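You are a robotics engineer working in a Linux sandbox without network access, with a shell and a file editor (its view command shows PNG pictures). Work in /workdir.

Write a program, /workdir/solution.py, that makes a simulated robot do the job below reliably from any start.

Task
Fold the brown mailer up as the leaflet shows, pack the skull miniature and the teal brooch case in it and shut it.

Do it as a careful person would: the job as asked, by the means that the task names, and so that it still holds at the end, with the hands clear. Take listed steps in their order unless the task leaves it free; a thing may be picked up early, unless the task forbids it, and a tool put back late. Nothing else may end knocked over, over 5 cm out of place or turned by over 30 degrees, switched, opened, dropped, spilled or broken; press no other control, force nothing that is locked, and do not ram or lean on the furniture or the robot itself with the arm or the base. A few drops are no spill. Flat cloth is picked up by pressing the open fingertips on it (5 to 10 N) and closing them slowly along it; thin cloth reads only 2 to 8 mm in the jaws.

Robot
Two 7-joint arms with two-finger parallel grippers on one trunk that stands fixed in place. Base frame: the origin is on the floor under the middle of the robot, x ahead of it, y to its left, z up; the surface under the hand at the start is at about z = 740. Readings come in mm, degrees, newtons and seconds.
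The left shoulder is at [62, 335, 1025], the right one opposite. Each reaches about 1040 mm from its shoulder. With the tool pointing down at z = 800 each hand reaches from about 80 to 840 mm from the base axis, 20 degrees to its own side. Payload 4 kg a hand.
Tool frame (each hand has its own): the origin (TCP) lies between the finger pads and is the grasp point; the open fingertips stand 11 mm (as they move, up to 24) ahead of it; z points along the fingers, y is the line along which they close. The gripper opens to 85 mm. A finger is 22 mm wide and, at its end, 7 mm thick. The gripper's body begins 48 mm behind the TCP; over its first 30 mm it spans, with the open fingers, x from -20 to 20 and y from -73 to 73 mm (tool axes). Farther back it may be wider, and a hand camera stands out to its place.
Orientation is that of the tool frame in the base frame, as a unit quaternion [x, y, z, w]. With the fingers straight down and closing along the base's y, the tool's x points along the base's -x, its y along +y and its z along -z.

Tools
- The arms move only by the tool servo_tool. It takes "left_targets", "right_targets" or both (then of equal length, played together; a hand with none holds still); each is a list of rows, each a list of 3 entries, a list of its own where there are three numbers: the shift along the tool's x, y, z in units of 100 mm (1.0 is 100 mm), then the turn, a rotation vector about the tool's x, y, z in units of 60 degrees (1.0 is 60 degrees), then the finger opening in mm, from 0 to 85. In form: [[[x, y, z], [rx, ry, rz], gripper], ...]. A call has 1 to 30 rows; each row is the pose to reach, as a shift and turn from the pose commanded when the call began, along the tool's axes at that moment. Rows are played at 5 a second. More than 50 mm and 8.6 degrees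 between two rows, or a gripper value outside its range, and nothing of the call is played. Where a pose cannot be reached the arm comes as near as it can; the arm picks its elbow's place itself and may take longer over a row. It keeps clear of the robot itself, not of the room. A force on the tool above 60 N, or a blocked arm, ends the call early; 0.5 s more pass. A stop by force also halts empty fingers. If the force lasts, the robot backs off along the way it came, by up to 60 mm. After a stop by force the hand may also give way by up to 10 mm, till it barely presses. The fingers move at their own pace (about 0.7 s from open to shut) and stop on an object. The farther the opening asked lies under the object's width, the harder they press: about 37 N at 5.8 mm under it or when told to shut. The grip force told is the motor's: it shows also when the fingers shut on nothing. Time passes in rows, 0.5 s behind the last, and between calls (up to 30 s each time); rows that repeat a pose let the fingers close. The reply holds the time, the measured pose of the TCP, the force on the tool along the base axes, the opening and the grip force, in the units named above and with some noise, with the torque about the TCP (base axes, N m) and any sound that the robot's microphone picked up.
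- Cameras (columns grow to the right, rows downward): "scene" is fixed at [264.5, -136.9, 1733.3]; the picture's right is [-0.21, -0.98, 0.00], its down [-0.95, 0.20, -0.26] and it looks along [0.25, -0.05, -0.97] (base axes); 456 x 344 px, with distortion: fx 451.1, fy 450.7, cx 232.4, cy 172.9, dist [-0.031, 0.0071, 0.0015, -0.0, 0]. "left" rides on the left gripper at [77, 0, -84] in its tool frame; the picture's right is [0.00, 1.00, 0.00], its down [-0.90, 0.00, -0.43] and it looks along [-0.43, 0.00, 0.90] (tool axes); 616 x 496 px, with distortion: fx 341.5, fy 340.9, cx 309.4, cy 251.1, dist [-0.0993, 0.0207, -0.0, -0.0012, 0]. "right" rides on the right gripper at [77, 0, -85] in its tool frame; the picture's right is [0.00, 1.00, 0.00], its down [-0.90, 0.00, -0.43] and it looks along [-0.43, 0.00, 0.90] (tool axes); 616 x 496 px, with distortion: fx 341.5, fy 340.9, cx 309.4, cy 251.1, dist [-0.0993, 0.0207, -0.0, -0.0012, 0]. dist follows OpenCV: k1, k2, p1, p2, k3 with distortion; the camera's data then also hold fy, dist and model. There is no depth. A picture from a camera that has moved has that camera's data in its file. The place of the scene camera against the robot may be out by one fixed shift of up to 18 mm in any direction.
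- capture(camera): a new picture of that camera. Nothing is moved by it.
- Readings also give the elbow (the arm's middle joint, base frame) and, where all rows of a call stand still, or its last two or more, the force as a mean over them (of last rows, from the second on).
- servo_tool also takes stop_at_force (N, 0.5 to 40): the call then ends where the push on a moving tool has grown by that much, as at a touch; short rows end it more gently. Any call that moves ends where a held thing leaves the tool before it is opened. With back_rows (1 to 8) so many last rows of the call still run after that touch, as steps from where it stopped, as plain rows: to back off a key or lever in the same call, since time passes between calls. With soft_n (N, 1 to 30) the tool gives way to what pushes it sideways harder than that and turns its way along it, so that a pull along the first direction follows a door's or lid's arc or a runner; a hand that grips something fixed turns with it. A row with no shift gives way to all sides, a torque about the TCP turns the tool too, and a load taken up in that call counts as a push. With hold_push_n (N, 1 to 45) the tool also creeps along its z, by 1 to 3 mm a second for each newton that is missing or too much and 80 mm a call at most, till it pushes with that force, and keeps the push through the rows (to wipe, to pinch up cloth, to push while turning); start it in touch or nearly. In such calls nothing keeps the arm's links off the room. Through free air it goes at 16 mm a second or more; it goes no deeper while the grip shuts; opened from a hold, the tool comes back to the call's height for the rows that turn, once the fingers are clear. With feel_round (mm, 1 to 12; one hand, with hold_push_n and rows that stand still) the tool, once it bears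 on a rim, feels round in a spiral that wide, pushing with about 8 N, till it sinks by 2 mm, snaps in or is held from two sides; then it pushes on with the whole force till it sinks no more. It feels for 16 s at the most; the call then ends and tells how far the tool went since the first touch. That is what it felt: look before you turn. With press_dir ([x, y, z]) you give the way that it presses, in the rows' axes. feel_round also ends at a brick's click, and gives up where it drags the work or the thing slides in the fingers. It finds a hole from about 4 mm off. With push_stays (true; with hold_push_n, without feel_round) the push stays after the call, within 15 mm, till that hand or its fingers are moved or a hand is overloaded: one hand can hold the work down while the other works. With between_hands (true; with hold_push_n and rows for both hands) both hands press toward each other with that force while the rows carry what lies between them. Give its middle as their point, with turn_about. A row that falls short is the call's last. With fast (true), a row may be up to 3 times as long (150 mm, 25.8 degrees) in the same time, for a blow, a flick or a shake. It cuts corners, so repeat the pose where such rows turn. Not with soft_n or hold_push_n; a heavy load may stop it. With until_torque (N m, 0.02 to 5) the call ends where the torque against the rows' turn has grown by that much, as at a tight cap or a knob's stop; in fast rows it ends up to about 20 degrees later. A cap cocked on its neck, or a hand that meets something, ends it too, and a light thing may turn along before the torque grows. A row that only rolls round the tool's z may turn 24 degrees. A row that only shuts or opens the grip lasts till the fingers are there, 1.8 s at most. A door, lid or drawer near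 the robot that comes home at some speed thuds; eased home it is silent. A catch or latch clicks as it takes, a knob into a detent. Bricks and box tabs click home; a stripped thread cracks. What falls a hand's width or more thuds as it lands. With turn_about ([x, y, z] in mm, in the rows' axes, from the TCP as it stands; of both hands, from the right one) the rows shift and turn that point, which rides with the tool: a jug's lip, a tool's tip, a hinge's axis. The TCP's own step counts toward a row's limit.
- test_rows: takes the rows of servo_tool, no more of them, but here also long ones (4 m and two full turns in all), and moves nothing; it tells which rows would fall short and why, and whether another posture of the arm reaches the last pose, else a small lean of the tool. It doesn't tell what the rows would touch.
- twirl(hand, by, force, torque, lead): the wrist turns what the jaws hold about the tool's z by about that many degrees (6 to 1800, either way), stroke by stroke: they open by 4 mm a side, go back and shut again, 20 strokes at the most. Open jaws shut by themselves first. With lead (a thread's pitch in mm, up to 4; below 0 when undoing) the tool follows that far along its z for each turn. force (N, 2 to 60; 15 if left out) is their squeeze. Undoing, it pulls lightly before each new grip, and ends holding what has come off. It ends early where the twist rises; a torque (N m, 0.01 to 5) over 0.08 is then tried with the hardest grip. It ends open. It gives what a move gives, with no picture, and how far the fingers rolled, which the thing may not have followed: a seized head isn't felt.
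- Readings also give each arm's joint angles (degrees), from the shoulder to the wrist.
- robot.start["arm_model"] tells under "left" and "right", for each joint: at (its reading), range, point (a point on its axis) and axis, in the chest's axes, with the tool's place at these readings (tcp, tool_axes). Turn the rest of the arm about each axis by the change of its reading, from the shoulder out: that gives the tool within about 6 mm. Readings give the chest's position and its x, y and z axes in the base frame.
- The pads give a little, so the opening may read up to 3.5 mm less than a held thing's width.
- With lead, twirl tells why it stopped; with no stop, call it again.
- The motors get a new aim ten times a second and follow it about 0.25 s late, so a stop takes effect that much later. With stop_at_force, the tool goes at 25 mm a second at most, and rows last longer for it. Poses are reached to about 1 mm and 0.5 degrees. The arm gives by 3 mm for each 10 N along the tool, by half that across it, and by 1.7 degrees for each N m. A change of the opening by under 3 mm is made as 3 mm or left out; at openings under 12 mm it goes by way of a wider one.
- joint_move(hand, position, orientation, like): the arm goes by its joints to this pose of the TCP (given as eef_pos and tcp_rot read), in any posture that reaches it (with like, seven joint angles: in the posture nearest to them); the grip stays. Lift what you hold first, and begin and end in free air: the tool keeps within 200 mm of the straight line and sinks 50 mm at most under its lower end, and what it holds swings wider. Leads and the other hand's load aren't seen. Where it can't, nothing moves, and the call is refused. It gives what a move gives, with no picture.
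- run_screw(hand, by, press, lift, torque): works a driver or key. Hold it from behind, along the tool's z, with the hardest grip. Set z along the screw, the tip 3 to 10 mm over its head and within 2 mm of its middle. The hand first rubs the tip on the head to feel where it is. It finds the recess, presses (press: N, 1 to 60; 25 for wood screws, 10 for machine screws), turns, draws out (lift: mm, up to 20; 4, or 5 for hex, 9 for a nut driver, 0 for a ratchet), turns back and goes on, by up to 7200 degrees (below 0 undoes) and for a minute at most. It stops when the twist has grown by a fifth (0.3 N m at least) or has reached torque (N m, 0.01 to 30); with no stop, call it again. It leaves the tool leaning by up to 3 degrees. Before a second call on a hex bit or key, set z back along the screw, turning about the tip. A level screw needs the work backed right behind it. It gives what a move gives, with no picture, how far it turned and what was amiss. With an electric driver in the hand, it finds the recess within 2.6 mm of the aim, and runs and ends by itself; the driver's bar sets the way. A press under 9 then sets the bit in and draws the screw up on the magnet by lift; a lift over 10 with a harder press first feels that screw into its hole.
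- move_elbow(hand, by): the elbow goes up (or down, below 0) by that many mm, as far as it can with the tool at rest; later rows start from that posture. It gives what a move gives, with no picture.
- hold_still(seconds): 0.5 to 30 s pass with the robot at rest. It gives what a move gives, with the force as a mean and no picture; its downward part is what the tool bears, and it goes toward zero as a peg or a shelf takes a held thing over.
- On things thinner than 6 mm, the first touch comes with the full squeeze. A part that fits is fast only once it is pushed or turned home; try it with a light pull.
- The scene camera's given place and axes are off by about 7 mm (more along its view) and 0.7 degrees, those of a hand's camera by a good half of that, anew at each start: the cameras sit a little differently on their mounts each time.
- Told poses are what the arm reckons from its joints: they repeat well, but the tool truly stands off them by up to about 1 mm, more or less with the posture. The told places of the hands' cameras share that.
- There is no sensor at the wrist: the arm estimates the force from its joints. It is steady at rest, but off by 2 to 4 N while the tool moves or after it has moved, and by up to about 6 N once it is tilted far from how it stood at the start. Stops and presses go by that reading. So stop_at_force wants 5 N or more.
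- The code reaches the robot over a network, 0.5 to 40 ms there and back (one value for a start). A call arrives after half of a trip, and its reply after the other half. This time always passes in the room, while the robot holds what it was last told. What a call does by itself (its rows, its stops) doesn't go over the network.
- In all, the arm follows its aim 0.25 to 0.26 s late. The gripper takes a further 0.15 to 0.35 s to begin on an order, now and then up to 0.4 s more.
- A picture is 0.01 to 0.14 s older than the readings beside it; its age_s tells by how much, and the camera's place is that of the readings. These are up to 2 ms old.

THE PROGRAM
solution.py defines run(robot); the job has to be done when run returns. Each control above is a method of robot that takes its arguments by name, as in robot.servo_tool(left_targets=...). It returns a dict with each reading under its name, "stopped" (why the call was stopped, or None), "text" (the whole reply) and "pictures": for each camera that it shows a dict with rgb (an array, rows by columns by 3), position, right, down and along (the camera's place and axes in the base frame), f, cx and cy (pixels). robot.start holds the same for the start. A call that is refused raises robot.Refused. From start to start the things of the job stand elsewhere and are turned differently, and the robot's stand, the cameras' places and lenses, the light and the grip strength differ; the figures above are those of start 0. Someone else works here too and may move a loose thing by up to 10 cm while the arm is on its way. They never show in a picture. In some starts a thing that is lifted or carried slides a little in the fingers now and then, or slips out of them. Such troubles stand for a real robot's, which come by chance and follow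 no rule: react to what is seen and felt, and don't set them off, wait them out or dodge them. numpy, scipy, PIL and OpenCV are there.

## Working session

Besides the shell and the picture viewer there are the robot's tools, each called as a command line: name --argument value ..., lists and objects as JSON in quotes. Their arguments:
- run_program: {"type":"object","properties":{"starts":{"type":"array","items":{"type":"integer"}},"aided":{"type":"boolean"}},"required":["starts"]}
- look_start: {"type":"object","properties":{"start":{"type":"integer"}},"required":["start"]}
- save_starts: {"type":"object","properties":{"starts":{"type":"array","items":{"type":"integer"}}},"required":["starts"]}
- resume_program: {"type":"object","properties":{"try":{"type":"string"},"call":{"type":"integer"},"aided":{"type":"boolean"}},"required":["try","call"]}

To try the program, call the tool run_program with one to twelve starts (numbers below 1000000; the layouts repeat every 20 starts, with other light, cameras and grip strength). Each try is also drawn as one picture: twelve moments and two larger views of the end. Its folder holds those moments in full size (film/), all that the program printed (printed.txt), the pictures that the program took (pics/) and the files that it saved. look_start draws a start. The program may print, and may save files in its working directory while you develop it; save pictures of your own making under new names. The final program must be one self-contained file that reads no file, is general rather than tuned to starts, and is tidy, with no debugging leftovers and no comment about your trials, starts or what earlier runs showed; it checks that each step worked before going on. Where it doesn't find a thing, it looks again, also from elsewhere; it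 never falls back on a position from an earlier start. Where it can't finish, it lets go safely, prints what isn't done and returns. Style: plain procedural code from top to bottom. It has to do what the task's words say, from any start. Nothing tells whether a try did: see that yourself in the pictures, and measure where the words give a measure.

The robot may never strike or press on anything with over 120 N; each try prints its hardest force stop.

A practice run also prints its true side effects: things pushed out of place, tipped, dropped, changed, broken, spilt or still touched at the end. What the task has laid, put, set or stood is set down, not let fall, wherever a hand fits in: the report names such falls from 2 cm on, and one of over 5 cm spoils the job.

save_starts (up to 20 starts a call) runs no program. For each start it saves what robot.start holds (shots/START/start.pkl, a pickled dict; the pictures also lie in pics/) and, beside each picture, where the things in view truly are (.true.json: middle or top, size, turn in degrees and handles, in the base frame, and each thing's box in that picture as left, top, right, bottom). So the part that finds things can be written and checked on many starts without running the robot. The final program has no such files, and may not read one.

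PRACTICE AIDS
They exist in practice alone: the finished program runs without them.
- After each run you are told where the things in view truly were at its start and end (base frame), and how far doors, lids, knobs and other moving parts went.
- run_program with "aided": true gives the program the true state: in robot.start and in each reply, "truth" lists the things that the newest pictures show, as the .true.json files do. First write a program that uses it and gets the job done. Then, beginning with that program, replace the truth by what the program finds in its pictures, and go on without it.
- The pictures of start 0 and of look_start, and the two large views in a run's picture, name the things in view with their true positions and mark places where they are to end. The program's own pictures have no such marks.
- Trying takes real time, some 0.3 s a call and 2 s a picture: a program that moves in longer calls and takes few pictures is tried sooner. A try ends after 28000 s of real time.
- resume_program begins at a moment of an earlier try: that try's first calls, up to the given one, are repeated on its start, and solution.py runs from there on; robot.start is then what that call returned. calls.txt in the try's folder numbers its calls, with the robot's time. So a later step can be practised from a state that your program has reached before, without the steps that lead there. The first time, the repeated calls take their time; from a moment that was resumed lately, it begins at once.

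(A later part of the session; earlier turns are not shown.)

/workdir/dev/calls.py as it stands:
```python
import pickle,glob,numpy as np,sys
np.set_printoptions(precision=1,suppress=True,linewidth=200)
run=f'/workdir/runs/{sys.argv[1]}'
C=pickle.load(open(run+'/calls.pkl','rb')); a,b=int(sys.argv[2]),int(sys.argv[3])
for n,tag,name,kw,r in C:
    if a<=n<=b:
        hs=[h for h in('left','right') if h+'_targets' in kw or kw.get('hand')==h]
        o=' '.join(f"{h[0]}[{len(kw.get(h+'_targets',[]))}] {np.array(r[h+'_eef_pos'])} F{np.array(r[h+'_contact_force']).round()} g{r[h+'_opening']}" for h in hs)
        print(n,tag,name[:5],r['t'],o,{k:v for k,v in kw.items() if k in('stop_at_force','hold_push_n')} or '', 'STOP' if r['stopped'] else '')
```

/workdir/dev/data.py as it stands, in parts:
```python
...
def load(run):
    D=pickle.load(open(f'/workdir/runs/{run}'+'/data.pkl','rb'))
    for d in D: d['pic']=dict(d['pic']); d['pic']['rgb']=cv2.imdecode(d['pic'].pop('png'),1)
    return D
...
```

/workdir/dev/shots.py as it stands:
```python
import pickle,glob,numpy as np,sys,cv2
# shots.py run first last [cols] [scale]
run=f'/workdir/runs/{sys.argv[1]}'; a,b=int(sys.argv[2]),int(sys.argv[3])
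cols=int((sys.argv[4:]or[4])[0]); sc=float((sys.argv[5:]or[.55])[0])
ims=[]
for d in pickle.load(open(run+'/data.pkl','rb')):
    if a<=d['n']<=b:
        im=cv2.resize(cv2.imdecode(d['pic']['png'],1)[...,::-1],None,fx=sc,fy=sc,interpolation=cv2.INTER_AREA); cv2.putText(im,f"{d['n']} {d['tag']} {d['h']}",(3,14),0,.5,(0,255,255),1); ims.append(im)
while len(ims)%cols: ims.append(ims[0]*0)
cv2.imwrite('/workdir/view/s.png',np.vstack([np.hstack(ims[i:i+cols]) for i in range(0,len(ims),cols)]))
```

run_program --starts '[60,62,65,67,71,75,78,79]' --aided true

```text
start 60: the program ran to its end; ended at 633 s after 320 calls; force stops 0; side effects: none; picture: runs/065_start60/film.png
truly, at the start (base frame, mm): brown mailer middle [529.0, -17.0, 741.0], turned -72.0 degrees; skull miniature middle [589.0, -281.0, 748.0], turned -102.0 degrees; brown mailer inside top [533.0, -16.0, 743.0], turned -72.0 degrees; teal brooch case middle [492.0, -378.0, 748.0], turned -57.0 degrees; leaflet middle [758.0, -356.0, 873.0], turned -90.0 degrees; brown mailer left back ear middle [573.0, 105.0, 741.0], turned to 0.0 degrees (shut 90.0, open 0.0); brown mailer left outer wall middle [494.0, 90.0, 741.0], turned to -0.0 degrees (shut 90.0, open 0.0); brown mailer left wall top middle [484.0, 121.0, 741.0], turned to -0.0 degrees (shut 90.0, open 0.0); brown mailer left inner wall middle [475.0, 151.0, 741.0], turned to -0.0 degrees (shut 90.0, open 0.0); brown mailer right inner wall middle [584.0, -185.0, 741.0], turned to -0.0 degrees (shut 90.0, open 0.0); brown mailer back wall middle [606.0, 8.0, 741.0], turned to -0.0 degrees (shut 90.0, open 0.0); brown mailer left lid wing middle [652.0, 121.0, 741.0], turned to 0.0 degrees (shut 90.0, open 0.0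); brown mailer left front ear middle [422.0, 56.0, 741.0], turned to -0.0 degrees (shut 90.0, open 0.0); brown mailer right wall top middle [574.0, -155.0, 741.0], turned to -0.0 degrees (shut 90.0, open 0.0); brown mailer lid middle [681.0, 32.0, 741.0], turned to -0.0 degrees (shut 90.0, open 0.0); brown mailer front wall middle [453.0, -42.0, 741.0], turned to 0.0 degrees (shut 90.0, open 0.0)
truly, at the end (base frame, mm): brown mailer left wall top middle [517.0, 101.0, 799.0], turned to 94.1 degrees (shut 90.0, open 0.0); brown mailer right wall top middle [511.0, -59.0, 799.0], turned to 92.0 degrees (shut 90.0, open 0.0); brown mailer left lid wing middle [518.0, 90.0, 776.0], turned to 98.5 degrees (shut 90.0, open 0.0); brown mailer right lid wing middle [513.0, -46.0, 777.0], turned to 103.3 degrees (shut 90.0, open 0.0); brown mailer left outer wall middle [517.0, 104.0, 771.0], turned to 89.5 degrees (shut 90.0, open 0.0); brown mailer right outer wall middle [511.0, -63.0, 771.0], turned to 89.5 degrees (shut 90.0, open 0.0); brown mailer left inner wall middle [517.0, 97.0, 771.0], turned to 85.2 degrees (shut 90.0, open 0.0); brown mailer right inner wall middle [511.0, -56.0, 771.0], turned to 87.3 degrees (shut 90.0, open 0.0); brown mailer lid middle [514.0, 21.0, 797.0], turned to 91.3 degrees (shut 90.0, open 0.0); brown mailer back wall middle [565.0, 19.0, 771.0], turned to 91.3 degrees (shut 90.0, open 0.0); brown mailer tuck flap middle [465.0, 23.0, 769.0], turned to 88.2 degrees (shut 90.0, open 0.0); brown mailer front wall middle [462.0, 23.0, 770.0], turned to 89.1 degrees (shut 90.0, open 0.0); press platen middle [598.0, 305.0, 761.0], turned 0.0 degrees; leaflet middle [758.0, -356.0, 873.0], turned -90.0 degrees; yellow painting block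 middle [500.0, 490.0, 749.0], turned -90.0 degrees
truly, parts that move: brown mailer left back ear turns from 90 (shut) to 0 (open) degrees: 0 at the start, -78.8 to 163.2 on the way, 89.5 at the end; brown mailer left outer wall turns from 90 (shut) to 0 (open) degrees: -0 at the start, -0.1 to 90.3 on the way, 89.5 at the end; brown mailer left wall top turns from 90 (shut) to 0 (open) degrees: -0 at the start, -0 to 99.3 on the way, 94.1 at the end; brown mailer left inner wall turns from 90 (shut) to 0 (open) degrees: -0 at the start, -0 to 109.1 on the way, 85.2 at the end; brown mailer right inner wall turns from 90 (shut) to 0 (open) degrees: -0 at the start, -0 to 108.7 on the way, 87.3 at the end; brown mailer back wall turns from 90 (shut) to 0 (open) degrees: -0 at the start, -0 to 164.4 on the way, 91.3 at the end; brown mailer left lid wing turns from 90 (shut) to 0 (open) degrees: 0 at the start, 0 to 172 on the way, 98.5 at the end; brown mailer left front ear turns from 90 (shut) to 0 (open) degrees: -0 at the start, -68.7 to 172 on the way, 89.4 at the end
The mailer is folded, packed and shut.

start 62: the program ran to its end; ended at 607 s after 310 calls; force stops 0; side effects: none; picture: runs/065_start62/film.png
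truly, at the start (base frame, mm): brown mailer middle [530.0, 126.0, 741.0], turned -93.0 degrees; skull miniature middle [478.0, -167.0, 748.0], turned -86.0 degrees; brown mailer inside top [534.0, 125.0, 743.0], turned -93.0 degrees; teal brooch case middle [535.0, -253.0, 748.0], turned -50.0 degrees; brown mailer right inner wall middle [520.0, -50.0, 741.0], turned to -0.0 degrees (shut 90.0, open 0.0); brown mailer front wall middle [450.0, 130.0, 741.0], turned to 0.0 degrees (shut 90.0, open 0.0); brown mailer left front ear middle [457.0, 233.0, 741.0], turned to -0.0 degrees (shut 90.0, open 0.0); brown mailer right wall top middle [522.0, -19.0, 741.0], turned to -0.0 degrees (shut 90.0, open 0.0); leaflet middle [783.0, -247.0, 873.0], turned -90.0 degrees; brown mailer left outer wall middle [537.0, 238.0, 741.0], turned to -0.0 degrees (shut 90.0, open 0.0); brown mailer right outer wall middle [524.0, 13.0, 741.0], turned to -0.0 degrees (shut 90.0, open 0.0); brown mailer right front ear middle [445.0, 28.0, 741.0], turned to -0.0 degrees (shut 90.0, open 0.0); brown mailer left wall top middle [539.0, 270.0, 741.0], turned to -0.0 degrees (shut 90.0, open 0.0); brown mailer right back ear middle [603.0, 19.0, 741.0], turned to 0.0 degrees (shut 90.0, open 0.0); brown mailer left inner wall middle [541.0, 302.0, 741.0], turned to -0.0 degrees (shut 90.0, open 0.0); brown mailer back wall middle [611.0, 121.0, 741.0], turned to -0.0 degrees (shut 90.0, open 0.0)
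truly, at the end (base frame, mm): brown mailer right wall top middle [508.0, 7.0, 799.0], turned to 93.0 degrees (shut 90.0, open 0.0); brown mailer left wall top middle [513.0, 167.0, 799.0], turned to 93.4 degrees (shut 90.0, open 0.0); brown mailer right lid wing middle [509.0, 20.0, 777.0], turned to 103.3 degrees (shut 90.0, open 0.0); brown mailer left lid wing middle [514.0, 156.0, 776.0], turned to 99.1 degrees (shut 90.0, open 0.0); brown mailer right outer wall middle [508.0, 4.0, 771.0], turned to 89.5 degrees (shut 90.0, open 0.0); brown mailer left outer wall middle [513.0, 171.0, 771.0], turned to 89.5 degrees (shut 90.0, open 0.0); brown mailer right inner wall middle [508.0, 11.0, 771.0], turned to 86.3 degrees (shut 90.0, open 0.0); brown mailer left inner wall middle [513.0, 163.0, 771.0], turned to 85.9 degrees (shut 90.0, open 0.0); brown mailer lid middle [511.0, 87.0, 797.0], turned to 91.4 degrees (shut 90.0, open 0.0); brown mailer back wall middle [562.0, 85.0, 771.0], turned to 91.2 degrees (shut 90.0, open 0.0); brown mailer tuck flap middle [462.0, 89.0, 770.0], turned to 88.1 degrees (shut 90.0, open 0.0); brown mailer front wall middle [459.0, 89.0, 770.0], turned to 89.2 degrees (shut 90.0, open 0.0); press platen middle [598.0, 405.0, 761.0], turned 0.0 degrees; leaflet middle [783.0, -247.0, 873.0], turned -90.0 degrees; yellow painting block middle [500.0, 590.0, 749.0], turned -90.0 degrees
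truly, parts that move: brown mailer right inner wall turns from 90 (shut) to 0 (open) degrees: -0 at the start, -0 to 108.8 on the way, 86.3 at the end; brown mailer front wall turns from 90 (shut) to 0 (open) degrees: 0 at the start, 0 to 158.1 on the way, 89.2 at the end; brown mailer left front ear turns from 90 (shut) to 0 (open) degrees: -0 at the start, -68.7 to 171.2 on the way, 89.4 at the end; brown mailer right wall top turns from 90 (shut) to 0 (open) degrees: -0 at the start, -0.5 to 99 on the way, 93 at the end; brown mailer left outer wall turns from 90 (shut) to 0 (open) degrees: -0 at the start, -0 to 90.4 on the way, 89.5 at the end; brown mailer right outer wall turns from 90 (shut) to 0 (open) degrees: -0 at the start, -0 to 90.4 on the way, 89.5 at the end; brown mailer right front ear turns from 90 (shut) to 0 (open) degrees: -0 at the start, -57.3 to 172 on the way, 89.4 at the end; brown mailer left wall top turns from 90 (shut) to 0 (open) degrees: -0 at the start, -0 to 99.2 on the way, 93.4 at the end
The mailer is folded, packed and shut.

start 65: the program ran to its end; ended at 695 s after 366 calls; force stops 0; side effects: none; picture: runs/065_start65/film.png
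truly, at the start (base frame, mm): brown mailer middle [527.0, 42.0, 741.0], turned -57.0 degrees; skull miniature middle [568.0, -224.0, 748.0], turned -106.0 degrees; brown mailer inside top [531.0, 45.0, 743.0], turned -57.0 degrees; teal brooch case middle [479.0, -192.0, 748.0], turned 63.0 degrees; leaflet middle [759.0, -313.0, 873.0], turned -99.0 degrees; brown mailer left back ear middle [538.0, 171.0, 741.0], turned to 0.0 degrees (shut 90.0, open 0.0); brown mailer left outer wall middle [466.0, 137.0, 741.0], turned to -0.0 degrees (shut 90.0, open 0.0); brown mailer left wall top middle [448.0, 164.0, 741.0], turned to -0.0 degrees (shut 90.0, open 0.0); brown mailer back wall middle [595.0, 87.0, 741.0], turned to -0.0 degrees (shut 90.0, open 0.0); brown mailer left inner wall middle [431.0, 190.0, 741.0], turned to -0.0 degrees (shut 90.0, open 0.0); brown mailer left lid wing middle [610.0, 208.0, 741.0], turned to 0.0 degrees (shut 90.0, open 0.0); brown mailer left front ear middle [405.0, 85.0, 741.0], turned to -0.0 degrees (shut 90.0, open 0.0); brown mailer lid middle [661.0, 130.0, 741.0], turned to -0.0 degrees (shut 90.0, open 0.0); brown mailer right inner wall middle [624.0, -105.0, 741.0], turned to -0.0 degrees (shut 90.0, open 0.0); brown mailer front wall middle [460.0, -1.0, 741.0], turned to 0.0 degrees (shut 90.0, open 0.0); brown mailer right front ear middle [517.0, -87.0, 741.0], turned to -0.0 degrees (shut 90.0, open 0.0)
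truly, at the end (base frame, mm): brown mailer right wall top middle [507.0, -13.0, 799.0], turned to 90.6 degrees (shut 90.0, open 0.0); brown mailer left wall top middle [506.0, 147.0, 799.0], turned to 93.6 degrees (shut 90.0, open 0.0); brown mailer left lid wing middle [507.0, 136.0, 777.0], turned to 98.6 degrees (shut 90.0, open 0.0); brown mailer right lid wing middle [507.0, 0.0, 777.0], turned to 103.3 degrees (shut 90.0, open 0.0); brown mailer right outer wall middle [507.0, -17.0, 771.0], turned to 89.5 degrees (shut 90.0, open 0.0); brown mailer left outer wall middle [506.0, 150.0, 771.0], turned to 89.5 degrees (shut 90.0, open 0.0); brown mailer right inner wall middle [507.0, -10.0, 771.0], turned to 88.7 degrees (shut 90.0, open 0.0); brown mailer left inner wall middle [506.0, 143.0, 771.0], turned to 85.7 degrees (shut 90.0, open 0.0); brown mailer lid middle [507.0, 67.0, 798.0], turned to 90.6 degrees (shut 90.0, open 0.0); brown mailer back wall middle [557.0, 67.0, 771.0], turned to 91.2 degrees (shut 90.0, open 0.0); brown mailer tuck flap middle [458.0, 67.0, 771.0], turned to 89.0 degrees (shut 90.0, open 0.0); brown mailer front wall middle [455.0, 67.0, 770.0], turned to 89.2 degrees (shut 90.0, open 0.0); press platen middle [598.0, 355.0, 761.0], turned 0.0 degrees; leaflet middle [759.0, -313.0, 873.0], turned -99.0 degrees; yellow painting block middle [500.0, 540.0, 749.0], turned -90.0 degrees
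truly, parts that move: brown mailer left back ear turns from 90 (shut) to 0 (open) degrees: 0 at the start, -78.8 to 164.5 on the way, 89.5 at the end; brown mailer left outer wall turns from 90 (shut) to 0 (open) degrees: -0 at the start, -0 to 90.4 on the way, 89.5 at the end; brown mailer left wall top turns from 90 (shut) to 0 (open) degrees: -0 at the start, -0 to 99.2 on the way, 93.6 at the end; brown mailer back wall turns from 90 (shut) to 0 (open) degrees: -0 at the start, -0 to 164.7 on the way, 91.2 at the end; brown mailer left inner wall turns from 90 (shut) to 0 (open) degrees: -0 at the start, -0 to 108.2 on the way, 85.7 at the end; brown mailer left lid wing turns from 90 (shut) to 0 (open) degrees: 0 at the start, 0 to 172 on the way, 98.6 at the end; brown mailer left front ear turns from 90 (shut) to 0 (open) degrees: -0 at the start, -64.7 to 169.5 on the way, 89.4 at the end; brown mailer lid turns from 90 (shut) to 0 (open) degrees: -0 at the start, -1.3 to 90.6 on the way, 90.6 at the end
check failed: pack the skull miniature
The mailer is folded, packed and shut.

start 67: the program ran to its end; ended at 657 s after 342 calls; force stops 0; side effects: none; picture: runs/065_start67/film.png
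truly, at the start (base frame, mm): brown mailer middle [597.0, 99.0, 741.0], turned -94.0 degrees; skull miniature middle [571.0, -261.0, 748.0], turned 143.0 degrees; brown mailer inside top [601.0, 99.0, 743.0], turned -94.0 degrees; teal brooch case middle [553.0, -165.0, 748.0], turned 123.0 degrees; brown mailer left front ear middle [525.0, 207.0, 741.0], turned to -0.0 degrees (shut 90.0, open 0.0); brown mailer front wall middle [517.0, 105.0, 741.0], turned to 0.0 degrees (shut 90.0, open 0.0); brown mailer left outer wall middle [604.0, 212.0, 741.0], turned to -0.0 degrees (shut 90.0, open 0.0); brown mailer right inner wall middle [585.0, -77.0, 741.0], turned to -0.0 degrees (shut 90.0, open 0.0); brown mailer left wall top middle [607.0, 244.0, 741.0], turned to -0.0 degrees (shut 90.0, open 0.0); leaflet middle [771.0, -253.0, 873.0], turned -97.0 degrees; brown mailer left inner wall middle [609.0, 275.0, 741.0], turned to -0.0 degrees (shut 90.0, open 0.0); brown mailer right wall top middle [587.0, -45.0, 741.0], turned to -0.0 degrees (shut 90.0, open 0.0); brown mailer left back ear middle [683.0, 196.0, 741.0], turned to 0.0 degrees (shut 90.0, open 0.0); brown mailer right front ear middle [511.0, 3.0, 741.0], turned to -0.0 degrees (shut 90.0, open 0.0); brown mailer right outer wall middle [589.0, -13.0, 741.0], turned to -0.0 degrees (shut 90.0, open 0.0); brown mailer back wall middle [677.0, 94.0, 741.0], turned to -0.0 degrees (shut 90.0, open 0.0)
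truly, at the end (base frame, mm): brown mailer middle [506.0, 81.0, 741.0], turned -92.0 degrees; brown mailer right wall top middle [503.0, 1.0, 799.0], turned to 93.1 degrees (shut 90.0, open 0.0); brown mailer left wall top middle [509.0, 161.0, 799.0], turned to 91.7 degrees (shut 90.0, open 0.0); brown mailer left lid wing middle [509.0, 150.0, 777.0], turned to 98.1 degrees (shut 90.0, open 0.0); brown mailer right lid wing middle [504.0, 14.0, 777.0], turned to 103.3 degrees (shut 90.0, open 0.0); brown mailer right outer wall middle [503.0, -3.0, 771.0], turned to 89.5 degrees (shut 90.0, open 0.0); brown mailer left outer wall middle [509.0, 164.0, 771.0], turned to 89.5 degrees (shut 90.0, open 0.0); brown mailer left inner wall middle [509.0, 157.0, 771.0], turned to 87.6 degrees (shut 90.0, open 0.0); brown mailer right inner wall middle [503.0, 4.0, 771.0], turned to 86.2 degrees (shut 90.0, open 0.0); brown mailer lid middle [506.0, 81.0, 798.0], turned to 90.9 degrees (shut 90.0, open 0.0); brown mailer back wall middle [557.0, 79.0, 771.0], turned to 91.3 degrees (shut 90.0, open 0.0); brown mailer tuck flap middle [457.0, 83.0, 770.0], turned to 88.7 degrees (shut 90.0, open 0.0); brown mailer front wall middle [454.0, 83.0, 770.0], turned to 89.1 degrees (shut 90.0, open 0.0); press platen middle [598.0, 405.0, 761.0], turned 0.0 degrees; leaflet middle [770.0, -257.0, 873.0], turned -97.0 degrees; yellow painting block middle [500.0, 590.0, 749.0], turned -90.0 degrees
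truly, parts that move: brown mailer left front ear turns from 90 (shut) to 0 (open) degrees: -0 at the start, -67 to 172 on the way, 89.4 at the end; brown mailer front wall turns from 90 (shut) to 0 (open) degrees: 0 at the start, 0 to 157.6 on the way, 89.1 at the end; brown mailer left outer wall turns from 90 (shut) to 0 (open) degrees: -0 at the start, -0 to 90.3 on the way, 89.5 at the end; brown mailer right inner wall turns from 90 (shut) to 0 (open) degrees: -0 at the start, -0 to 99.8 on the way, 86.2 at the end; brown mailer left wall top turns from 90 (shut) to 0 (open) degrees: -0 at the start, -0 to 99.2 on the way, 91.7 at the end; brown mailer left inner wall turns from 90 (shut) to 0 (open) degrees: -0 at the start, -0 to 109.7 on the way, 87.6 at the end; brown mailer right wall top turns from 90 (shut) to 0 (open) degrees: -0 at the start, -0.5 to 99 on the way, 93.1 at the end; brown mailer left back ear turns from 90 (shut) to 0 (open) degrees: 0 at the start, -78.1 to 159.5 on the way, 89.5 at the end
check failed: pack the teal brooch case
The mailer is folded, packed and shut.

start 71: the program ran to its end; ended at 639 s after 318 calls; force stops 0; side effects: none; picture: runs/065_start71/film.png
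truly, at the start (base frame, mm): brown mailer middle [534.0, 82.0, 741.0], turned -112.0 degrees; skull miniature middle [486.0, -250.0, 748.0], turned -107.0 degrees; brown mailer inside top [538.0, 81.0, 743.0], turned -112.0 degrees; teal brooch case middle [557.0, -138.0, 748.0], turned 98.0 degrees; brown mailer left front ear middle [499.0, 207.0, 741.0], turned to -0.0 degrees (shut 90.0, open 0.0); brown mailer left outer wall middle [576.0, 187.0, 741.0], turned to -0.0 degrees (shut 90.0, open 0.0); brown mailer front wall middle [460.0, 112.0, 741.0], turned to 0.0 degrees (shut 90.0, open 0.0); brown mailer left wall top middle [588.0, 217.0, 741.0], turned to -0.0 degrees (shut 90.0, open 0.0); brown mailer left inner wall middle [600.0, 246.0, 741.0], turned to -0.0 degrees (shut 90.0, open 0.0); brown mailer left back ear middle [646.0, 148.0, 741.0], turned to 0.0 degrees (shut 90.0, open 0.0); brown mailer back wall middle [609.0, 52.0, 741.0], turned to -0.0 degrees (shut 90.0, open 0.0); brown mailer right front ear middle [423.0, 16.0, 741.0], turned to -0.0 degrees (shut 90.0, open 0.0); brown mailer right outer wall middle [492.0, -22.0, 741.0], turned to -0.0 degrees (shut 90.0, open 0.0); press platen middle [598.0, 355.0, 761.0], turned 0.0 degrees; brown mailer left lid wing middle [717.0, 109.0, 741.0], turned to 0.0 degrees (shut 90.0, open 0.0); brown mailer right back ear middle [569.0, -42.0, 741.0], turned to 0.0 degrees (shut 90.0, open 0.0)
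truly, at the end (base frame, mm): brown mailer left wall top middle [515.0, 150.0, 799.0], turned to 93.6 degrees (shut 90.0, open 0.0); brown mailer right wall top middle [512.0, -10.0, 799.0], turned to 91.7 degrees (shut 90.0, open 0.0); brown mailer left lid wing middle [515.0, 139.0, 776.0], turned to 98.7 degrees (shut 90.0, open 0.0); brown mailer left outer wall middle [515.0, 154.0, 771.0], turned to 89.5 degrees (shut 90.0, open 0.0); brown mailer right lid wing middle [513.0, 3.0, 777.0], turned to 103.3 degrees (shut 90.0, open 0.0); brown mailer right outer wall middle [512.0, -13.0, 771.0], turned to 89.5 degrees (shut 90.0, open 0.0); brown mailer left inner wall middle [514.0, 146.0, 771.0], turned to 85.7 degrees (shut 90.0, open 0.0); brown mailer right inner wall middle [512.0, -6.0, 771.0], turned to 87.6 degrees (shut 90.0, open 0.0); brown mailer lid middle [513.0, 70.0, 797.0], turned to 91.4 degrees (shut 90.0, open 0.0); brown mailer back wall middle [564.0, 69.0, 771.0], turned to 91.2 degrees (shut 90.0, open 0.0); brown mailer tuck flap middle [464.0, 71.0, 769.0], turned to 88.1 degrees (shut 90.0, open 0.0); brown mailer front wall middle [461.0, 71.0, 770.0], turned to 89.2 degrees (shut 90.0, open 0.0); press platen middle [598.0, 355.0, 761.0], turned 0.0 degrees; leaflet middle [781.0, -304.0, 873.0], turned -87.0 degrees; yellow painting block middle [500.0, 540.0, 749.0], turned -90.0 degrees
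truly, parts that move: brown mailer left front ear turns from 90 (shut) to 0 (open) degrees: -0 at the start, -64.2 to 172 on the way, 89.4 at the end; brown mailer left outer wall turns from 90 (shut) to 0 (open) degrees: -0 at the start, -0 to 90.4 on the way, 89.5 at the end; brown mailer front wall turns from 90 (shut) to 0 (open) degrees: 0 at the start, 0 to 156.7 on the way, 89.2 at the end; brown mailer left wall top turns from 90 (shut) to 0 (open) degrees: -0 at the start, -0 to 99.3 on the way, 93.6 at the end; brown mailer left inner wall turns from 90 (shut) to 0 (open) degrees: -0 at the start, -0 to 109.1 on the way, 85.7 at the end; brown mailer left back ear turns from 90 (shut) to 0 (open) degrees: 0 at the start, -78.8 to 162.1 on the way, 89.5 at the end; brown mailer back wall turns from 90 (shut) to 0 (open) degrees: -0 at the start, -0 to 165 on the way, 91.2 at the end; brown mailer right front ear turns from 90 (shut) to 0 (open) degrees: -0 at the start, -54.8 to 171.1 on the way, 89.4 at the end
The mailer is folded, packed and shut.

start 75: the program ran to its end; ended at 683 s after 355 calls; force stops 0; side effects: none; picture: runs/065_start75/film.png
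truly, at the start (base frame, mm): brown mailer middle [591.0, 65.0, 741.0], turned -80.0 degrees; skull miniature middle [518.0, -284.0, 748.0], turned -144.0 degrees; brown mailer inside top [595.0, 65.0, 743.0], turned -80.0 degrees; teal brooch case middle [501.0, -115.0, 748.0], turned -95.0 degrees; brown mailer left front ear middle [495.0, 152.0, 741.0], turned to -0.0 degrees (shut 90.0, open 0.0); brown mailer left outer wall middle [571.0, 176.0, 741.0], turned to -0.0 degrees (shut 90.0, open 0.0); brown mailer front wall middle [512.0, 51.0, 741.0], turned to 0.0 degrees (shut 90.0, open 0.0); brown mailer left wall top middle [565.0, 207.0, 741.0], turned to -0.0 degrees (shut 90.0, open 0.0); brown mailer left inner wall middle [559.0, 238.0, 741.0], turned to -0.0 degrees (shut 90.0, open 0.0); brown mailer left back ear middle [650.0, 180.0, 741.0], turned to 0.0 degrees (shut 90.0, open 0.0); brown mailer back wall middle [670.0, 79.0, 741.0], turned to -0.0 degrees (shut 90.0, open 0.0); brown mailer right front ear middle [531.0, -50.0, 741.0], turned to -0.0 degrees (shut 90.0, open 0.0); brown mailer right outer wall middle [610.0, -46.0, 741.0], turned to -0.0 degrees (shut 90.0, open 0.0); brown mailer left lid wing middle [731.0, 185.0, 741.0], turned to 0.0 degrees (shut 90.0, open 0.0); brown mailer right back ear middle [686.0, -22.0, 741.0], turned to 0.0 degrees (shut 90.0, open 0.0); brown mailer lid middle [748.0, 93.0, 741.0], turned to -0.0 degrees (shut 90.0, open 0.0)
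truly, at the end (base frame, mm): brown mailer left wall top middle [513.0, 150.0, 799.0], turned to 91.6 degrees (shut 90.0, open 0.0); brown mailer right wall top middle [511.0, -11.0, 800.0], turned to 89.9 degrees (shut 90.0, open 0.0); brown mailer left lid wing middle [514.0, 138.0, 777.0], turned to 99.7 degrees (shut 90.0, open 0.0); brown mailer right lid wing middle [512.0, 2.0, 777.0], turned to 103.3 degrees (shut 90.0, open 0.0); brown mailer right outer wall middle [511.0, -14.0, 771.0], turned to 89.5 degrees (shut 90.0, open 0.0); brown mailer left outer wall middle [513.0, 153.0, 771.0], turned to 89.5 degrees (shut 90.0, open 0.0); brown mailer right inner wall middle [511.0, -7.0, 771.0], turned to 89.4 degrees (shut 90.0, open 0.0); brown mailer left inner wall middle [513.0, 146.0, 771.0], turned to 87.7 degrees (shut 90.0, open 0.0); brown mailer left front ear middle [484.0, 150.0, 769.0], turned to 89.4 degrees (shut 90.0, open 0.0); brown mailer lid middle [512.0, 70.0, 797.0], turned to 91.1 degrees (shut 90.0, open 0.0); brown mailer back wall middle [563.0, 69.0, 771.0], turned to 91.2 degrees (shut 90.0, open 0.0); brown mailer tuck flap middle [463.0, 70.0, 770.0], turned to 88.5 degrees (shut 90.0, open 0.0); brown mailer front wall middle [460.0, 70.0, 770.0], turned to 89.2 degrees (shut 90.0, open 0.0); press platen middle [598.0, 355.0, 761.0], turned 0.0 degrees; leaflet middle [802.0, -325.0, 873.0], turned -90.0 degrees; yellow painting block middle [500.0, 540.0, 749.0], turned -90.0 degrees
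truly, parts that move: brown mailer left front ear turns from 90 (shut) to 0 (open) degrees: -0 at the start, -66.1 to 172 on the way, 89.4 at the end; brown mailer left outer wall turns from 90 (shut) to 0 (open) degrees: -0 at the start, -0 to 90.3 on the way, 89.5 at the end; brown mailer front wall turns from 90 (shut) to 0 (open) degrees: 0 at the start, 0 to 157.3 on the way, 89.2 at the end; brown mailer left wall top turns from 90 (shut) to 0 (open) degrees: -0 at the start, -0 to 99.1 on the way, 91.6 at the end; brown mailer left inner wall turns from 90 (shut) to 0 (open) degrees: -0 at the start, -0 to 109.5 on the way, 87.7 at the end; brown mailer left back ear turns from 90 (shut) to 0 (open) degrees: 0 at the start, -77.4 to 163.3 on the way, 89.5 at the end; brown mailer back wall turns from 90 (shut) to 0 (open) degrees: -0 at the start, -0 to 163.4 on the way, 91.2 at the end; brown mailer right front ear turns from 90 (shut) to 0 (open) degrees: -0 at the start, -54.7 to 171.3 on the way, 89.4 at the end
The mailer is folded, packed and shut.

start 78: the program ran to its end; ended at 628 s after 324 calls; force stops 0; side effects: none; picture: runs/065_start78/film.png
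truly, at the start (base frame, mm): brown mailer middle [589.0, 18.0, 741.0], turned -86.0 degrees; skull miniature middle [520.0, -220.0, 748.0], turned -165.0 degrees; brown mailer inside top [593.0, 19.0, 743.0], turned -86.0 degrees; teal brooch case middle [613.0, -260.0, 748.0], turned 87.0 degrees; brown mailer left front ear middle [504.0, 116.0, 741.0], turned to -0.0 degrees (shut 90.0, open 0.0); brown mailer left outer wall middle [583.0, 131.0, 741.0], turned to -0.0 degrees (shut 90.0, open 0.0); brown mailer left wall top middle [581.0, 163.0, 741.0], turned to -0.0 degrees (shut 90.0, open 0.0); brown mailer front wall middle [509.0, 13.0, 741.0], turned to 0.0 degrees (shut 90.0, open 0.0); brown mailer left inner wall middle [579.0, 194.0, 741.0], turned to -0.0 degrees (shut 90.0, open 0.0); brown mailer left back ear middle [662.0, 125.0, 741.0], turned to 0.0 degrees (shut 90.0, open 0.0); brown mailer back wall middle [670.0, 23.0, 741.0], turned to -0.0 degrees (shut 90.0, open 0.0); brown mailer right front ear middle [517.0, -89.0, 741.0], turned to -0.0 degrees (shut 90.0, open 0.0); brown mailer right outer wall middle [596.0, -94.0, 741.0], turned to -0.0 degrees (shut 90.0, open 0.0); brown mailer left lid wing middle [743.0, 121.0, 741.0], turned to 0.0 degrees (shut 90.0, open 0.0); brown mailer lid middle [749.0, 28.0, 741.0], turned to -0.0 degrees (shut 90.0, open 0.0); brown mailer right back ear middle [675.0, -79.0, 741.0], turned to 0.0 degrees (shut 90.0, open 0.0)
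truly, at the end (base frame, mm): brown mailer middle [511.0, 70.0, 741.0], turned -92.0 degrees; brown mailer right wall top middle [509.0, -10.0, 799.0], turned to 92.2 degrees (shut 90.0, open 0.0); brown mailer left wall top middle [513.0, 150.0, 799.0], turned to 92.4 degrees (shut 90.0, open 0.0); brown mailer right lid wing middle [510.0, 3.0, 777.0], turned to 103.3 degrees (shut 90.0, open 0.0); brown mailer left lid wing middle [514.0, 139.0, 776.0], turned to 98.5 degrees (shut 90.0, open 0.0); brown mailer right outer wall middle [509.0, -13.0, 771.0], turned to 89.5 degrees (shut 90.0, open 0.0); brown mailer left outer wall middle [513.0, 154.0, 771.0], turned to 89.5 degrees (shut 90.0, open 0.0); brown mailer right inner wall middle [509.0, -6.0, 771.0], turned to 87.1 degrees (shut 90.0, open 0.0); brown mailer left inner wall middle [513.0, 147.0, 771.0], turned to 86.9 degrees (shut 90.0, open 0.0); brown mailer left front ear middle [484.0, 151.0, 769.0], turned to 89.4 degrees (shut 90.0, open 0.0); brown mailer lid middle [511.0, 70.0, 797.0], turned to 91.3 degrees (shut 90.0, open 0.0); brown mailer back wall middle [562.0, 69.0, 771.0], turned to 91.3 degrees (shut 90.0, open 0.0); brown mailer tuck flap middle [462.0, 72.0, 769.0], turned to 88.2 degrees (shut 90.0, open 0.0); brown mailer front wall middle [459.0, 72.0, 770.0], turned to 89.1 degrees (shut 90.0, open 0.0); press platen middle [598.0, 355.0, 761.0], turned 0.0 degrees; yellow painting block middle [500.0, 540.0, 749.0], turned -90.0 degrees
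truly, parts that move: brown mailer left front ear turns from 90 (shut) to 0 (open) degrees: -0 at the start, -67 to 172 on the way, 89.4 at the end; brown mailer left outer wall turns from 90 (shut) to 0 (open) degrees: -0 at the start, -0 to 90.3 on the way, 89.5 at the end; brown mailer left wall top turns from 90 (shut) to 0 (open) degrees: -0 at the start, -0 to 99.2 on the way, 92.4 at the end; brown mailer front wall turns from 90 (shut) to 0 (open) degrees: 0 at the start, 0 to 157.6 on the way, 89.1 at the end; brown mailer left inner wall turns from 90 (shut) to 0 (open) degrees: -0 at the start, -0 to 109.3 on the way, 86.9 at the end; brown mailer left back ear turns from 90 (shut) to 0 (open) degrees: 0 at the start, -78.8 to 160.7 on the way, 89.5 at the end; brown mailer back wall turns from 90 (shut) to 0 (open) degrees: -0 at the start, -0 to 165.1 on the way, 91.3 at the end; brown mailer right front ear turns from 90 (shut) to 0 (open) degrees: -0 at the start, -57 to 172 on the way, 89.4 at the end
check failed: pack the skull miniature
The mailer is folded, packed and shut.

start 79: the program ran to its end; ended at 600 s after 305 calls; force stops 0; side effects: none; picture: runs/065_start79/film.png
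truly, at the start (base frame, mm): brown mailer middle [501.0, 57.0, 741.0], turned -88.0 degrees; skull miniature middle [529.0, -359.0, 748.0], turned -44.0 degrees; brown mailer inside top [505.0, 57.0, 743.0], turned -88.0 degrees; teal brooch case middle [606.0, -151.0, 748.0], turned -180.0 degrees; brown mailer right inner wall middle [505.0, -119.0, 741.0], turned to -0.0 degrees (shut 90.0, open 0.0); brown mailer right wall top middle [505.0, -88.0, 741.0], turned to -0.0 degrees (shut 90.0, open 0.0); brown mailer left outer wall middle [498.0, 169.0, 741.0], turned to -0.0 degrees (shut 90.0, open 0.0); brown mailer left wall top middle [497.0, 202.0, 741.0], turned to -0.0 degrees (shut 90.0, open 0.0); brown mailer left back ear middle [577.0, 161.0, 741.0], turned to 0.0 degrees (shut 90.0, open 0.0); brown mailer left inner wall middle [496.0, 233.0, 741.0], turned to -0.0 degrees (shut 90.0, open 0.0); brown mailer right outer wall middle [504.0, -56.0, 741.0], turned to -0.0 degrees (shut 90.0, open 0.0); brown mailer left front ear middle [419.0, 157.0, 741.0], turned to -0.0 degrees (shut 90.0, open 0.0); brown mailer right front ear middle [424.0, -48.0, 741.0], turned to -0.0 degrees (shut 90.0, open 0.0); brown mailer back wall middle [581.0, 59.0, 741.0], turned to -0.0 degrees (shut 90.0, open 0.0); brown mailer right back ear middle [583.0, -43.0, 741.0], turned to 0.0 degrees (shut 90.0, open 0.0); brown mailer left lid wing middle [658.0, 154.0, 741.0], turned to 0.0 degrees (shut 90.0, open 0.0)
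truly, at the end (base frame, mm): brown mailer left wall top middle [517.0, 152.0, 799.0], turned to 93.1 degrees (shut 90.0, open 0.0); brown mailer right wall top middle [514.0, -9.0, 800.0], turned to 89.0 degrees (shut 90.0, open 0.0); brown mailer left lid wing middle [518.0, 140.0, 777.0], turned to 98.9 degrees (shut 90.0, open 0.0); brown mailer right lid wing middle [515.0, 4.0, 777.0], turned to 103.3 degrees (shut 90.0, open 0.0); brown mailer left outer wall middle [517.0, 155.0, 771.0], turned to 89.5 degrees (shut 90.0, open 0.0); brown mailer right outer wall middle [514.0, -12.0, 771.0], turned to 89.5 degrees (shut 90.0, open 0.0); brown mailer left inner wall middle [517.0, 148.0, 771.0], turned to 86.2 degrees (shut 90.0, open 0.0); brown mailer right inner wall middle [515.0, -5.0, 771.0], turned to 90.3 degrees (shut 90.0, open 0.0); brown mailer left front ear middle [488.0, 152.0, 769.0], turned to 89.4 degrees (shut 90.0, open 0.0); brown mailer lid middle [516.0, 71.0, 798.0], turned to 90.7 degrees (shut 90.0, open 0.0); brown mailer back wall middle [567.0, 71.0, 771.0], turned to 91.2 degrees (shut 90.0, open 0.0); brown mailer tuck flap middle [467.0, 72.0, 771.0], turned to 88.9 degrees (shut 90.0, open 0.0); brown mailer front wall middle [464.0, 72.0, 770.0], turned to 89.2 degrees (shut 90.0, open 0.0); press platen middle [598.0, 355.0, 761.0], turned 0.0 degrees; leaflet middle [771.0, -329.0, 873.0], turned -86.0 degrees; yellow painting block middle [500.0, 540.0, 749.0], turned -90.0 degrees
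truly, parts that move: brown mailer right inner wall turns from 90 (shut) to 0 (open) degrees: -0 at the start, -0 to 109.9 on the way, 90.3 at the end; brown mailer right wall top turns from 90 (shut) to 0 (open) degrees: -0 at the start, -0.5 to 98.9 on the way, 89 at the end; brown mailer left outer wall turns from 90 (shut) to 0 (open) degrees: -0 at the start, -0 to 90.3 on the way, 89.5 at the end; brown mailer left wall top turns from 90 (shut) to 0 (open) degrees: -0 at the start, -0 to 99.2 on the way, 93.1 at the end; brown mailer left back ear turns from 90 (shut) to 0 (open) degrees: 0 at the start, -78.8 to 160.8 on the way, 89.5 at the end; brown mailer left inner wall turns from 90 (shut) to 0 (open) degrees: -0 at the start, -0 to 108.6 on the way, 86.2 at the end; brown mailer right outer wall turns from 90 (shut) to 0 (open) degrees: -0 at the start, -0.1 to 90.4 on the way, 89.5 at the end; brown mailer left front ear turns from 90 (shut) to 0 (open) degrees: -0 at the start, -67.5 to 172 on the way, 89.4 at the end
The mailer is folded, packed and shut.
```

```bash
cd /workdir && python dev/sum.py 065 | cut -c1-900
```

```text
065_start60 ftbw 98 err[4.9, 0.6, 1.7]; c; c; pttbc  lies 238 [-27. 3. 10.] seen [-26.5 3.1] yaw 0.0; ptsm  lies 262 [33. 3. 10.] seen [32.5 3.3] yaw 0.0; ptsm  lies 271 [23. 4. 10.] seen [21.2 4.8] yaw -2.0; L=90/91 TF=88/88; stl end t 632.7 clock 1271
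065_start62 ftbw 92 err[4.3, 1.0, 1.7]; c; c; pttbc  lies 228 [-26. 6. 10.] seen [-27. 3.5] yaw 0.0; ptsm  lies 252 [33. 6. 10.] seen [31.5 4.4] yaw 0.0; ptsm  lies 261 [25. 6. 10.] seen [22.5 4.4] yaw 1.0; L=90/91 TF=86/88; stl end t 606.6 clock 1266
065_start65 c; c; pttbc  lies 260 [-29. 2.5 10. ] seen [-25.4 3.6] yaw 0.0; ptsm  ! 276 ['stopped in row 10 (right hand): the held thing left the tool; the commanded pose is now the measured one'];  279 skull 55 0.47 None ([512.0, -128.0, 748.0], -89.0);  279 skull 55 0.49 None ([512.0, -128.0, 748.0], -89.0);  281 skull 55 0.47 None ([512.0, -128.0, 748.0], -89.0);  281 skull 55 0.61 None ([512.0, -128.0, 748.0], -89.0);  283 skull 55 0.53 None ([512.0, -128.0, 748.0], -89.0);  283 skull 55 0.61 None ([512.0, -128.0, 748.0], -89.0); ptsm  FAILED 283; ptsm  lies 309 [32. 2.4 10. ] seen [34.1 4.8] yaw 1.0; ptsm  lies 318 [22.1 3.6 10. ] seen [23. 6.4] yaw 3.0; L=90/91 TF=86/89; stl end t 695.1 clock 1402
065_start67  35 teal 30 0.60 None ([553.0, -165.0, 748.0], 123.0); mrftm picked 35 False 85.2;  44 teal 30 0.60 None ([553.0, -165.0, 748.0], 123.0); ftle LFE=80/88; c; c; pttbc  ! 231 ['stopped in row 2 (right hand): the held thing left the tool; the commanded pose is now the measured one'];  234 teal 55 0.02 None ([488.0, -340.0, 748.0], -180.0);  234 teal 55 0.02 None ([488.0, -340.0, 748.0], -180.0);  236 teal 55 0.02 None ([488.0, -340.0, 748.0], -180.0);  236 teal 55 0.02 None ([488.0, -340.0, 748.0], -180.0);  238 teal 55 0.01 None ([488.0, -340.0, 748.0], -180.0);  238 teal 55 0.02 None ([488.0, -340.0, 748.0], -180.0); pttbc  FAILED 238; pttbc  lies 261 [-27. 6. 10.] seen [-25.5 4.3] yaw 0.0; ptsm  lies 284 [31. 5. 10.] seen [31.5 4.2] yaw 0.0; ptsm  lies 293 [25. 6. 10.] seen [24.5 6.2] yaw 0.0; L=90/91 TF=90/89; stl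 end t 657.2 clock 1367
065_start71 c; c; pttbc  lies 237 [-28. 4. 10.] seen [-27. 3.1] yaw 0.0; ptsm  lies 260 [32. 4. 10.] seen [32. 4.9] yaw 0.0; ptsm  lies 269 [25. 7. 10.] seen [25. 5.4] yaw 0.0; L=92/91 TF=86/88; stl end t 639.5 clock 1314
065_start75 mrftm  ! 43 ['stopped in row 1 (right hand): the held thing left the tool; the commanded pose is now the measured one']; mrftm  ! 58 ['stopped in row 1 (right hand): the held thing left the tool; the commanded pose is now the measured one'];  in hand 74 [ 0.2 -1.2 29.9] tilt 2 yaw -89.0; c; c; pttbc  lies 274 [-24. 4. 10.] seen [-26.5 1.9] yaw 0.0; ptsm  lies 298 [35. 6. 10.] seen [32.1 6.6] yaw 1.0; ptsm  lies 307 [26. 7. 10.] seen [22.6 6.2] yaw 0.0; L=88/91 TF=88/88; stl end t 682.8 clock 1392
065_start78 c; c; pttbc  lies 227 [-29.1 3.5 10. ] seen [-26.5 2.6] yaw 0.0; ptsm picked 242 False 85.0; ptsm  FAILED 242; ptsm  lies 265 [29.9 5.5 10. ] seen [30.9 4.9] yaw 0.0; ptsm  lies 275 [23.9 5.4 10. ] seen [24.9 5.3] yaw 1.0; L=92/91 TF=84/88; stl end t 627.6 clock 1307
065_start79 c; c; pttbc  lies 225 [-26. 6. 10.] seen [-25.9 3.7] yaw 1.0; ptsm  lies 248 [34. 6. 10.] seen [34.5 4.3] yaw 0.0; ptsm  lies 257 [25. 6. 10.] seen [24.5 4.4] yaw 0.0; L=90/91 TF=90/89; stl end t 599.8 clock 1264
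```

View /workdir/runs/065_start67/film.png

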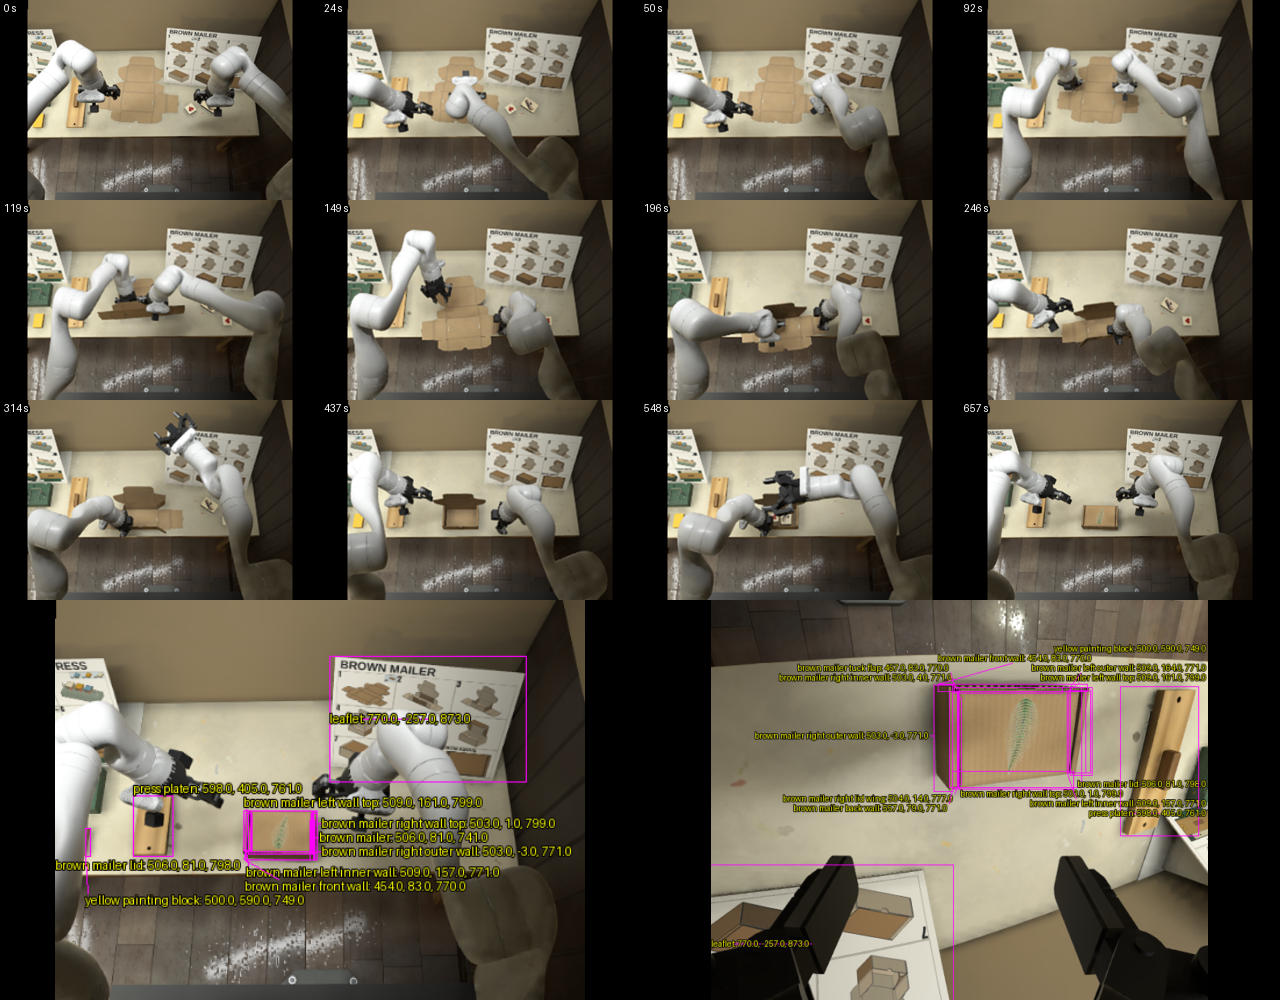

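```bash
cd /workdir && python - <<'E'
import pickle,glob
for r in sorted(glob.glob('runs/06[05]_*')):
    last={}; out=[]
    for d in pickle.load(open(r+'/data.pkl','rb')):
        for k in ('leaflet','press platen','yellow painting block'):
            m=d['truth'].get(k)
            if m:
                v=(*m['centre'],m['yaw'])
                if k in last and last[k][0]!=v: out.append((k,last[k][1],d['n'],d['tag'],last[k][0],v))
                last[k]=(v,d['n'])
    print(r,out)
E
grep -A14 '== pack the skull' runs/065_start78/log.txt | cut -c1-160; python dev/calls.py 065_start78 234 243; python dev/shots.py 065_start78 228 256 4 .55
```

```text
runs/060_start41 [('leaflet', 49, 215, 'pack the teal brooch case', (788.0, -354.0, 873.0, -88.0), (799.0, -357.0, 873.0, -91.0))]
runs/060_start44 []
runs/060_start48 []
runs/060_start49 []
runs/060_start53 []
runs/060_start54 []
runs/060_start56 []
runs/060_start57 []
runs/065_start60 []
runs/065_start62 []
runs/065_start65 []
runs/065_start67 [('leaflet', 57, 148, 'fold the right ears', (771.0, -253.0, 873.0, -97.0), (770.0, -257.0, 873.0, -97.0))]
runs/065_start71 []
runs/065_start75 []
runs/065_start78 []
runs/065_start79 []
== pack the skull miniature call 227 t 450.0 clock 966
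      231 skull 260 1.37 0.44 [ 496.5 -274.5   90. ] [-0.5  1.5 -1. ]
    232 [512.3  69.6 -90.8] [0.3 1.6 0.2] [117, 117] 
      235 skull 30 1.44 [ 496.  -276.5   90. ] [-1.  -0.5 -1. ]
      237 skull 30 1.17 [ 510.8 -275.5   90. ] [-13.2  -0.5   0. ]
      picked 242 False 85.0
  FAILED 242
      246 skull 260 1.38 1.36 [ 567.5 -271.    90. ] [-0.5  2.   0. ]
    247 [512.1  69.5 -90.7] [0.1 1.5 0.3] [117, 131] 
      250 skull 30 1.51 [ 567.5 -272.5   90. ] [-0.5  0.5  0. ]
      252 skull 30 1.26 [ 566.5 -272.8   91. ] [-1.5  0.2  1. ]
      picked 256 True 50.0
      in hand 259 [-1.1 -0.5 20.9] tilt 12 yaw -91.0
      265 skull 55 1.72 [516.6  38.6  89. ] [-0.4  0.6  0. ]
      lies 265 [29.9  5.5 10. ] seen [30.9  4.9] yaw 0.0
234 pack the skull miniature servo 457.6 r[1] [ 492.9 -273.8  871.8] F[-0. -0.  2.] g85.3  
236 pack the skull miniature servo 458.6 r[2] [ 492.5 -275.   811.1] F[-1.  0.  2.] g85.3  
238 pack the skull miniature servo 460.0 r[1] [ 507.1 -274.4  789.2] F[-2.  0.  2.] g72.4  
239 pack the skull miniature servo 461.3 r[1] [ 507.1 -274.9  768.2] F[-1.  0.  3.] g72.4 {'stop_at_force': 10} 
240 pack the skull miniature servo 463.0 r[2] [ 507.1 -274.8  768.4] F[-0.  0.  3.] g0.0  
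241 pack the skull miniature servo 464.9 r[2] [ 507.1 -274.8  768.4] F[-1.  0.  3.] g85.0  
242 pack the skull miniature servo 465.7 r[1] [ 507.  -274.6  793.8] F[-1. -1.  1.] g85.0  
243 pack the skull miniature servo 469.0 r[10] [ 538.2 -123.7 1031. ] F[-1. -1.  0.] g85.0  
```

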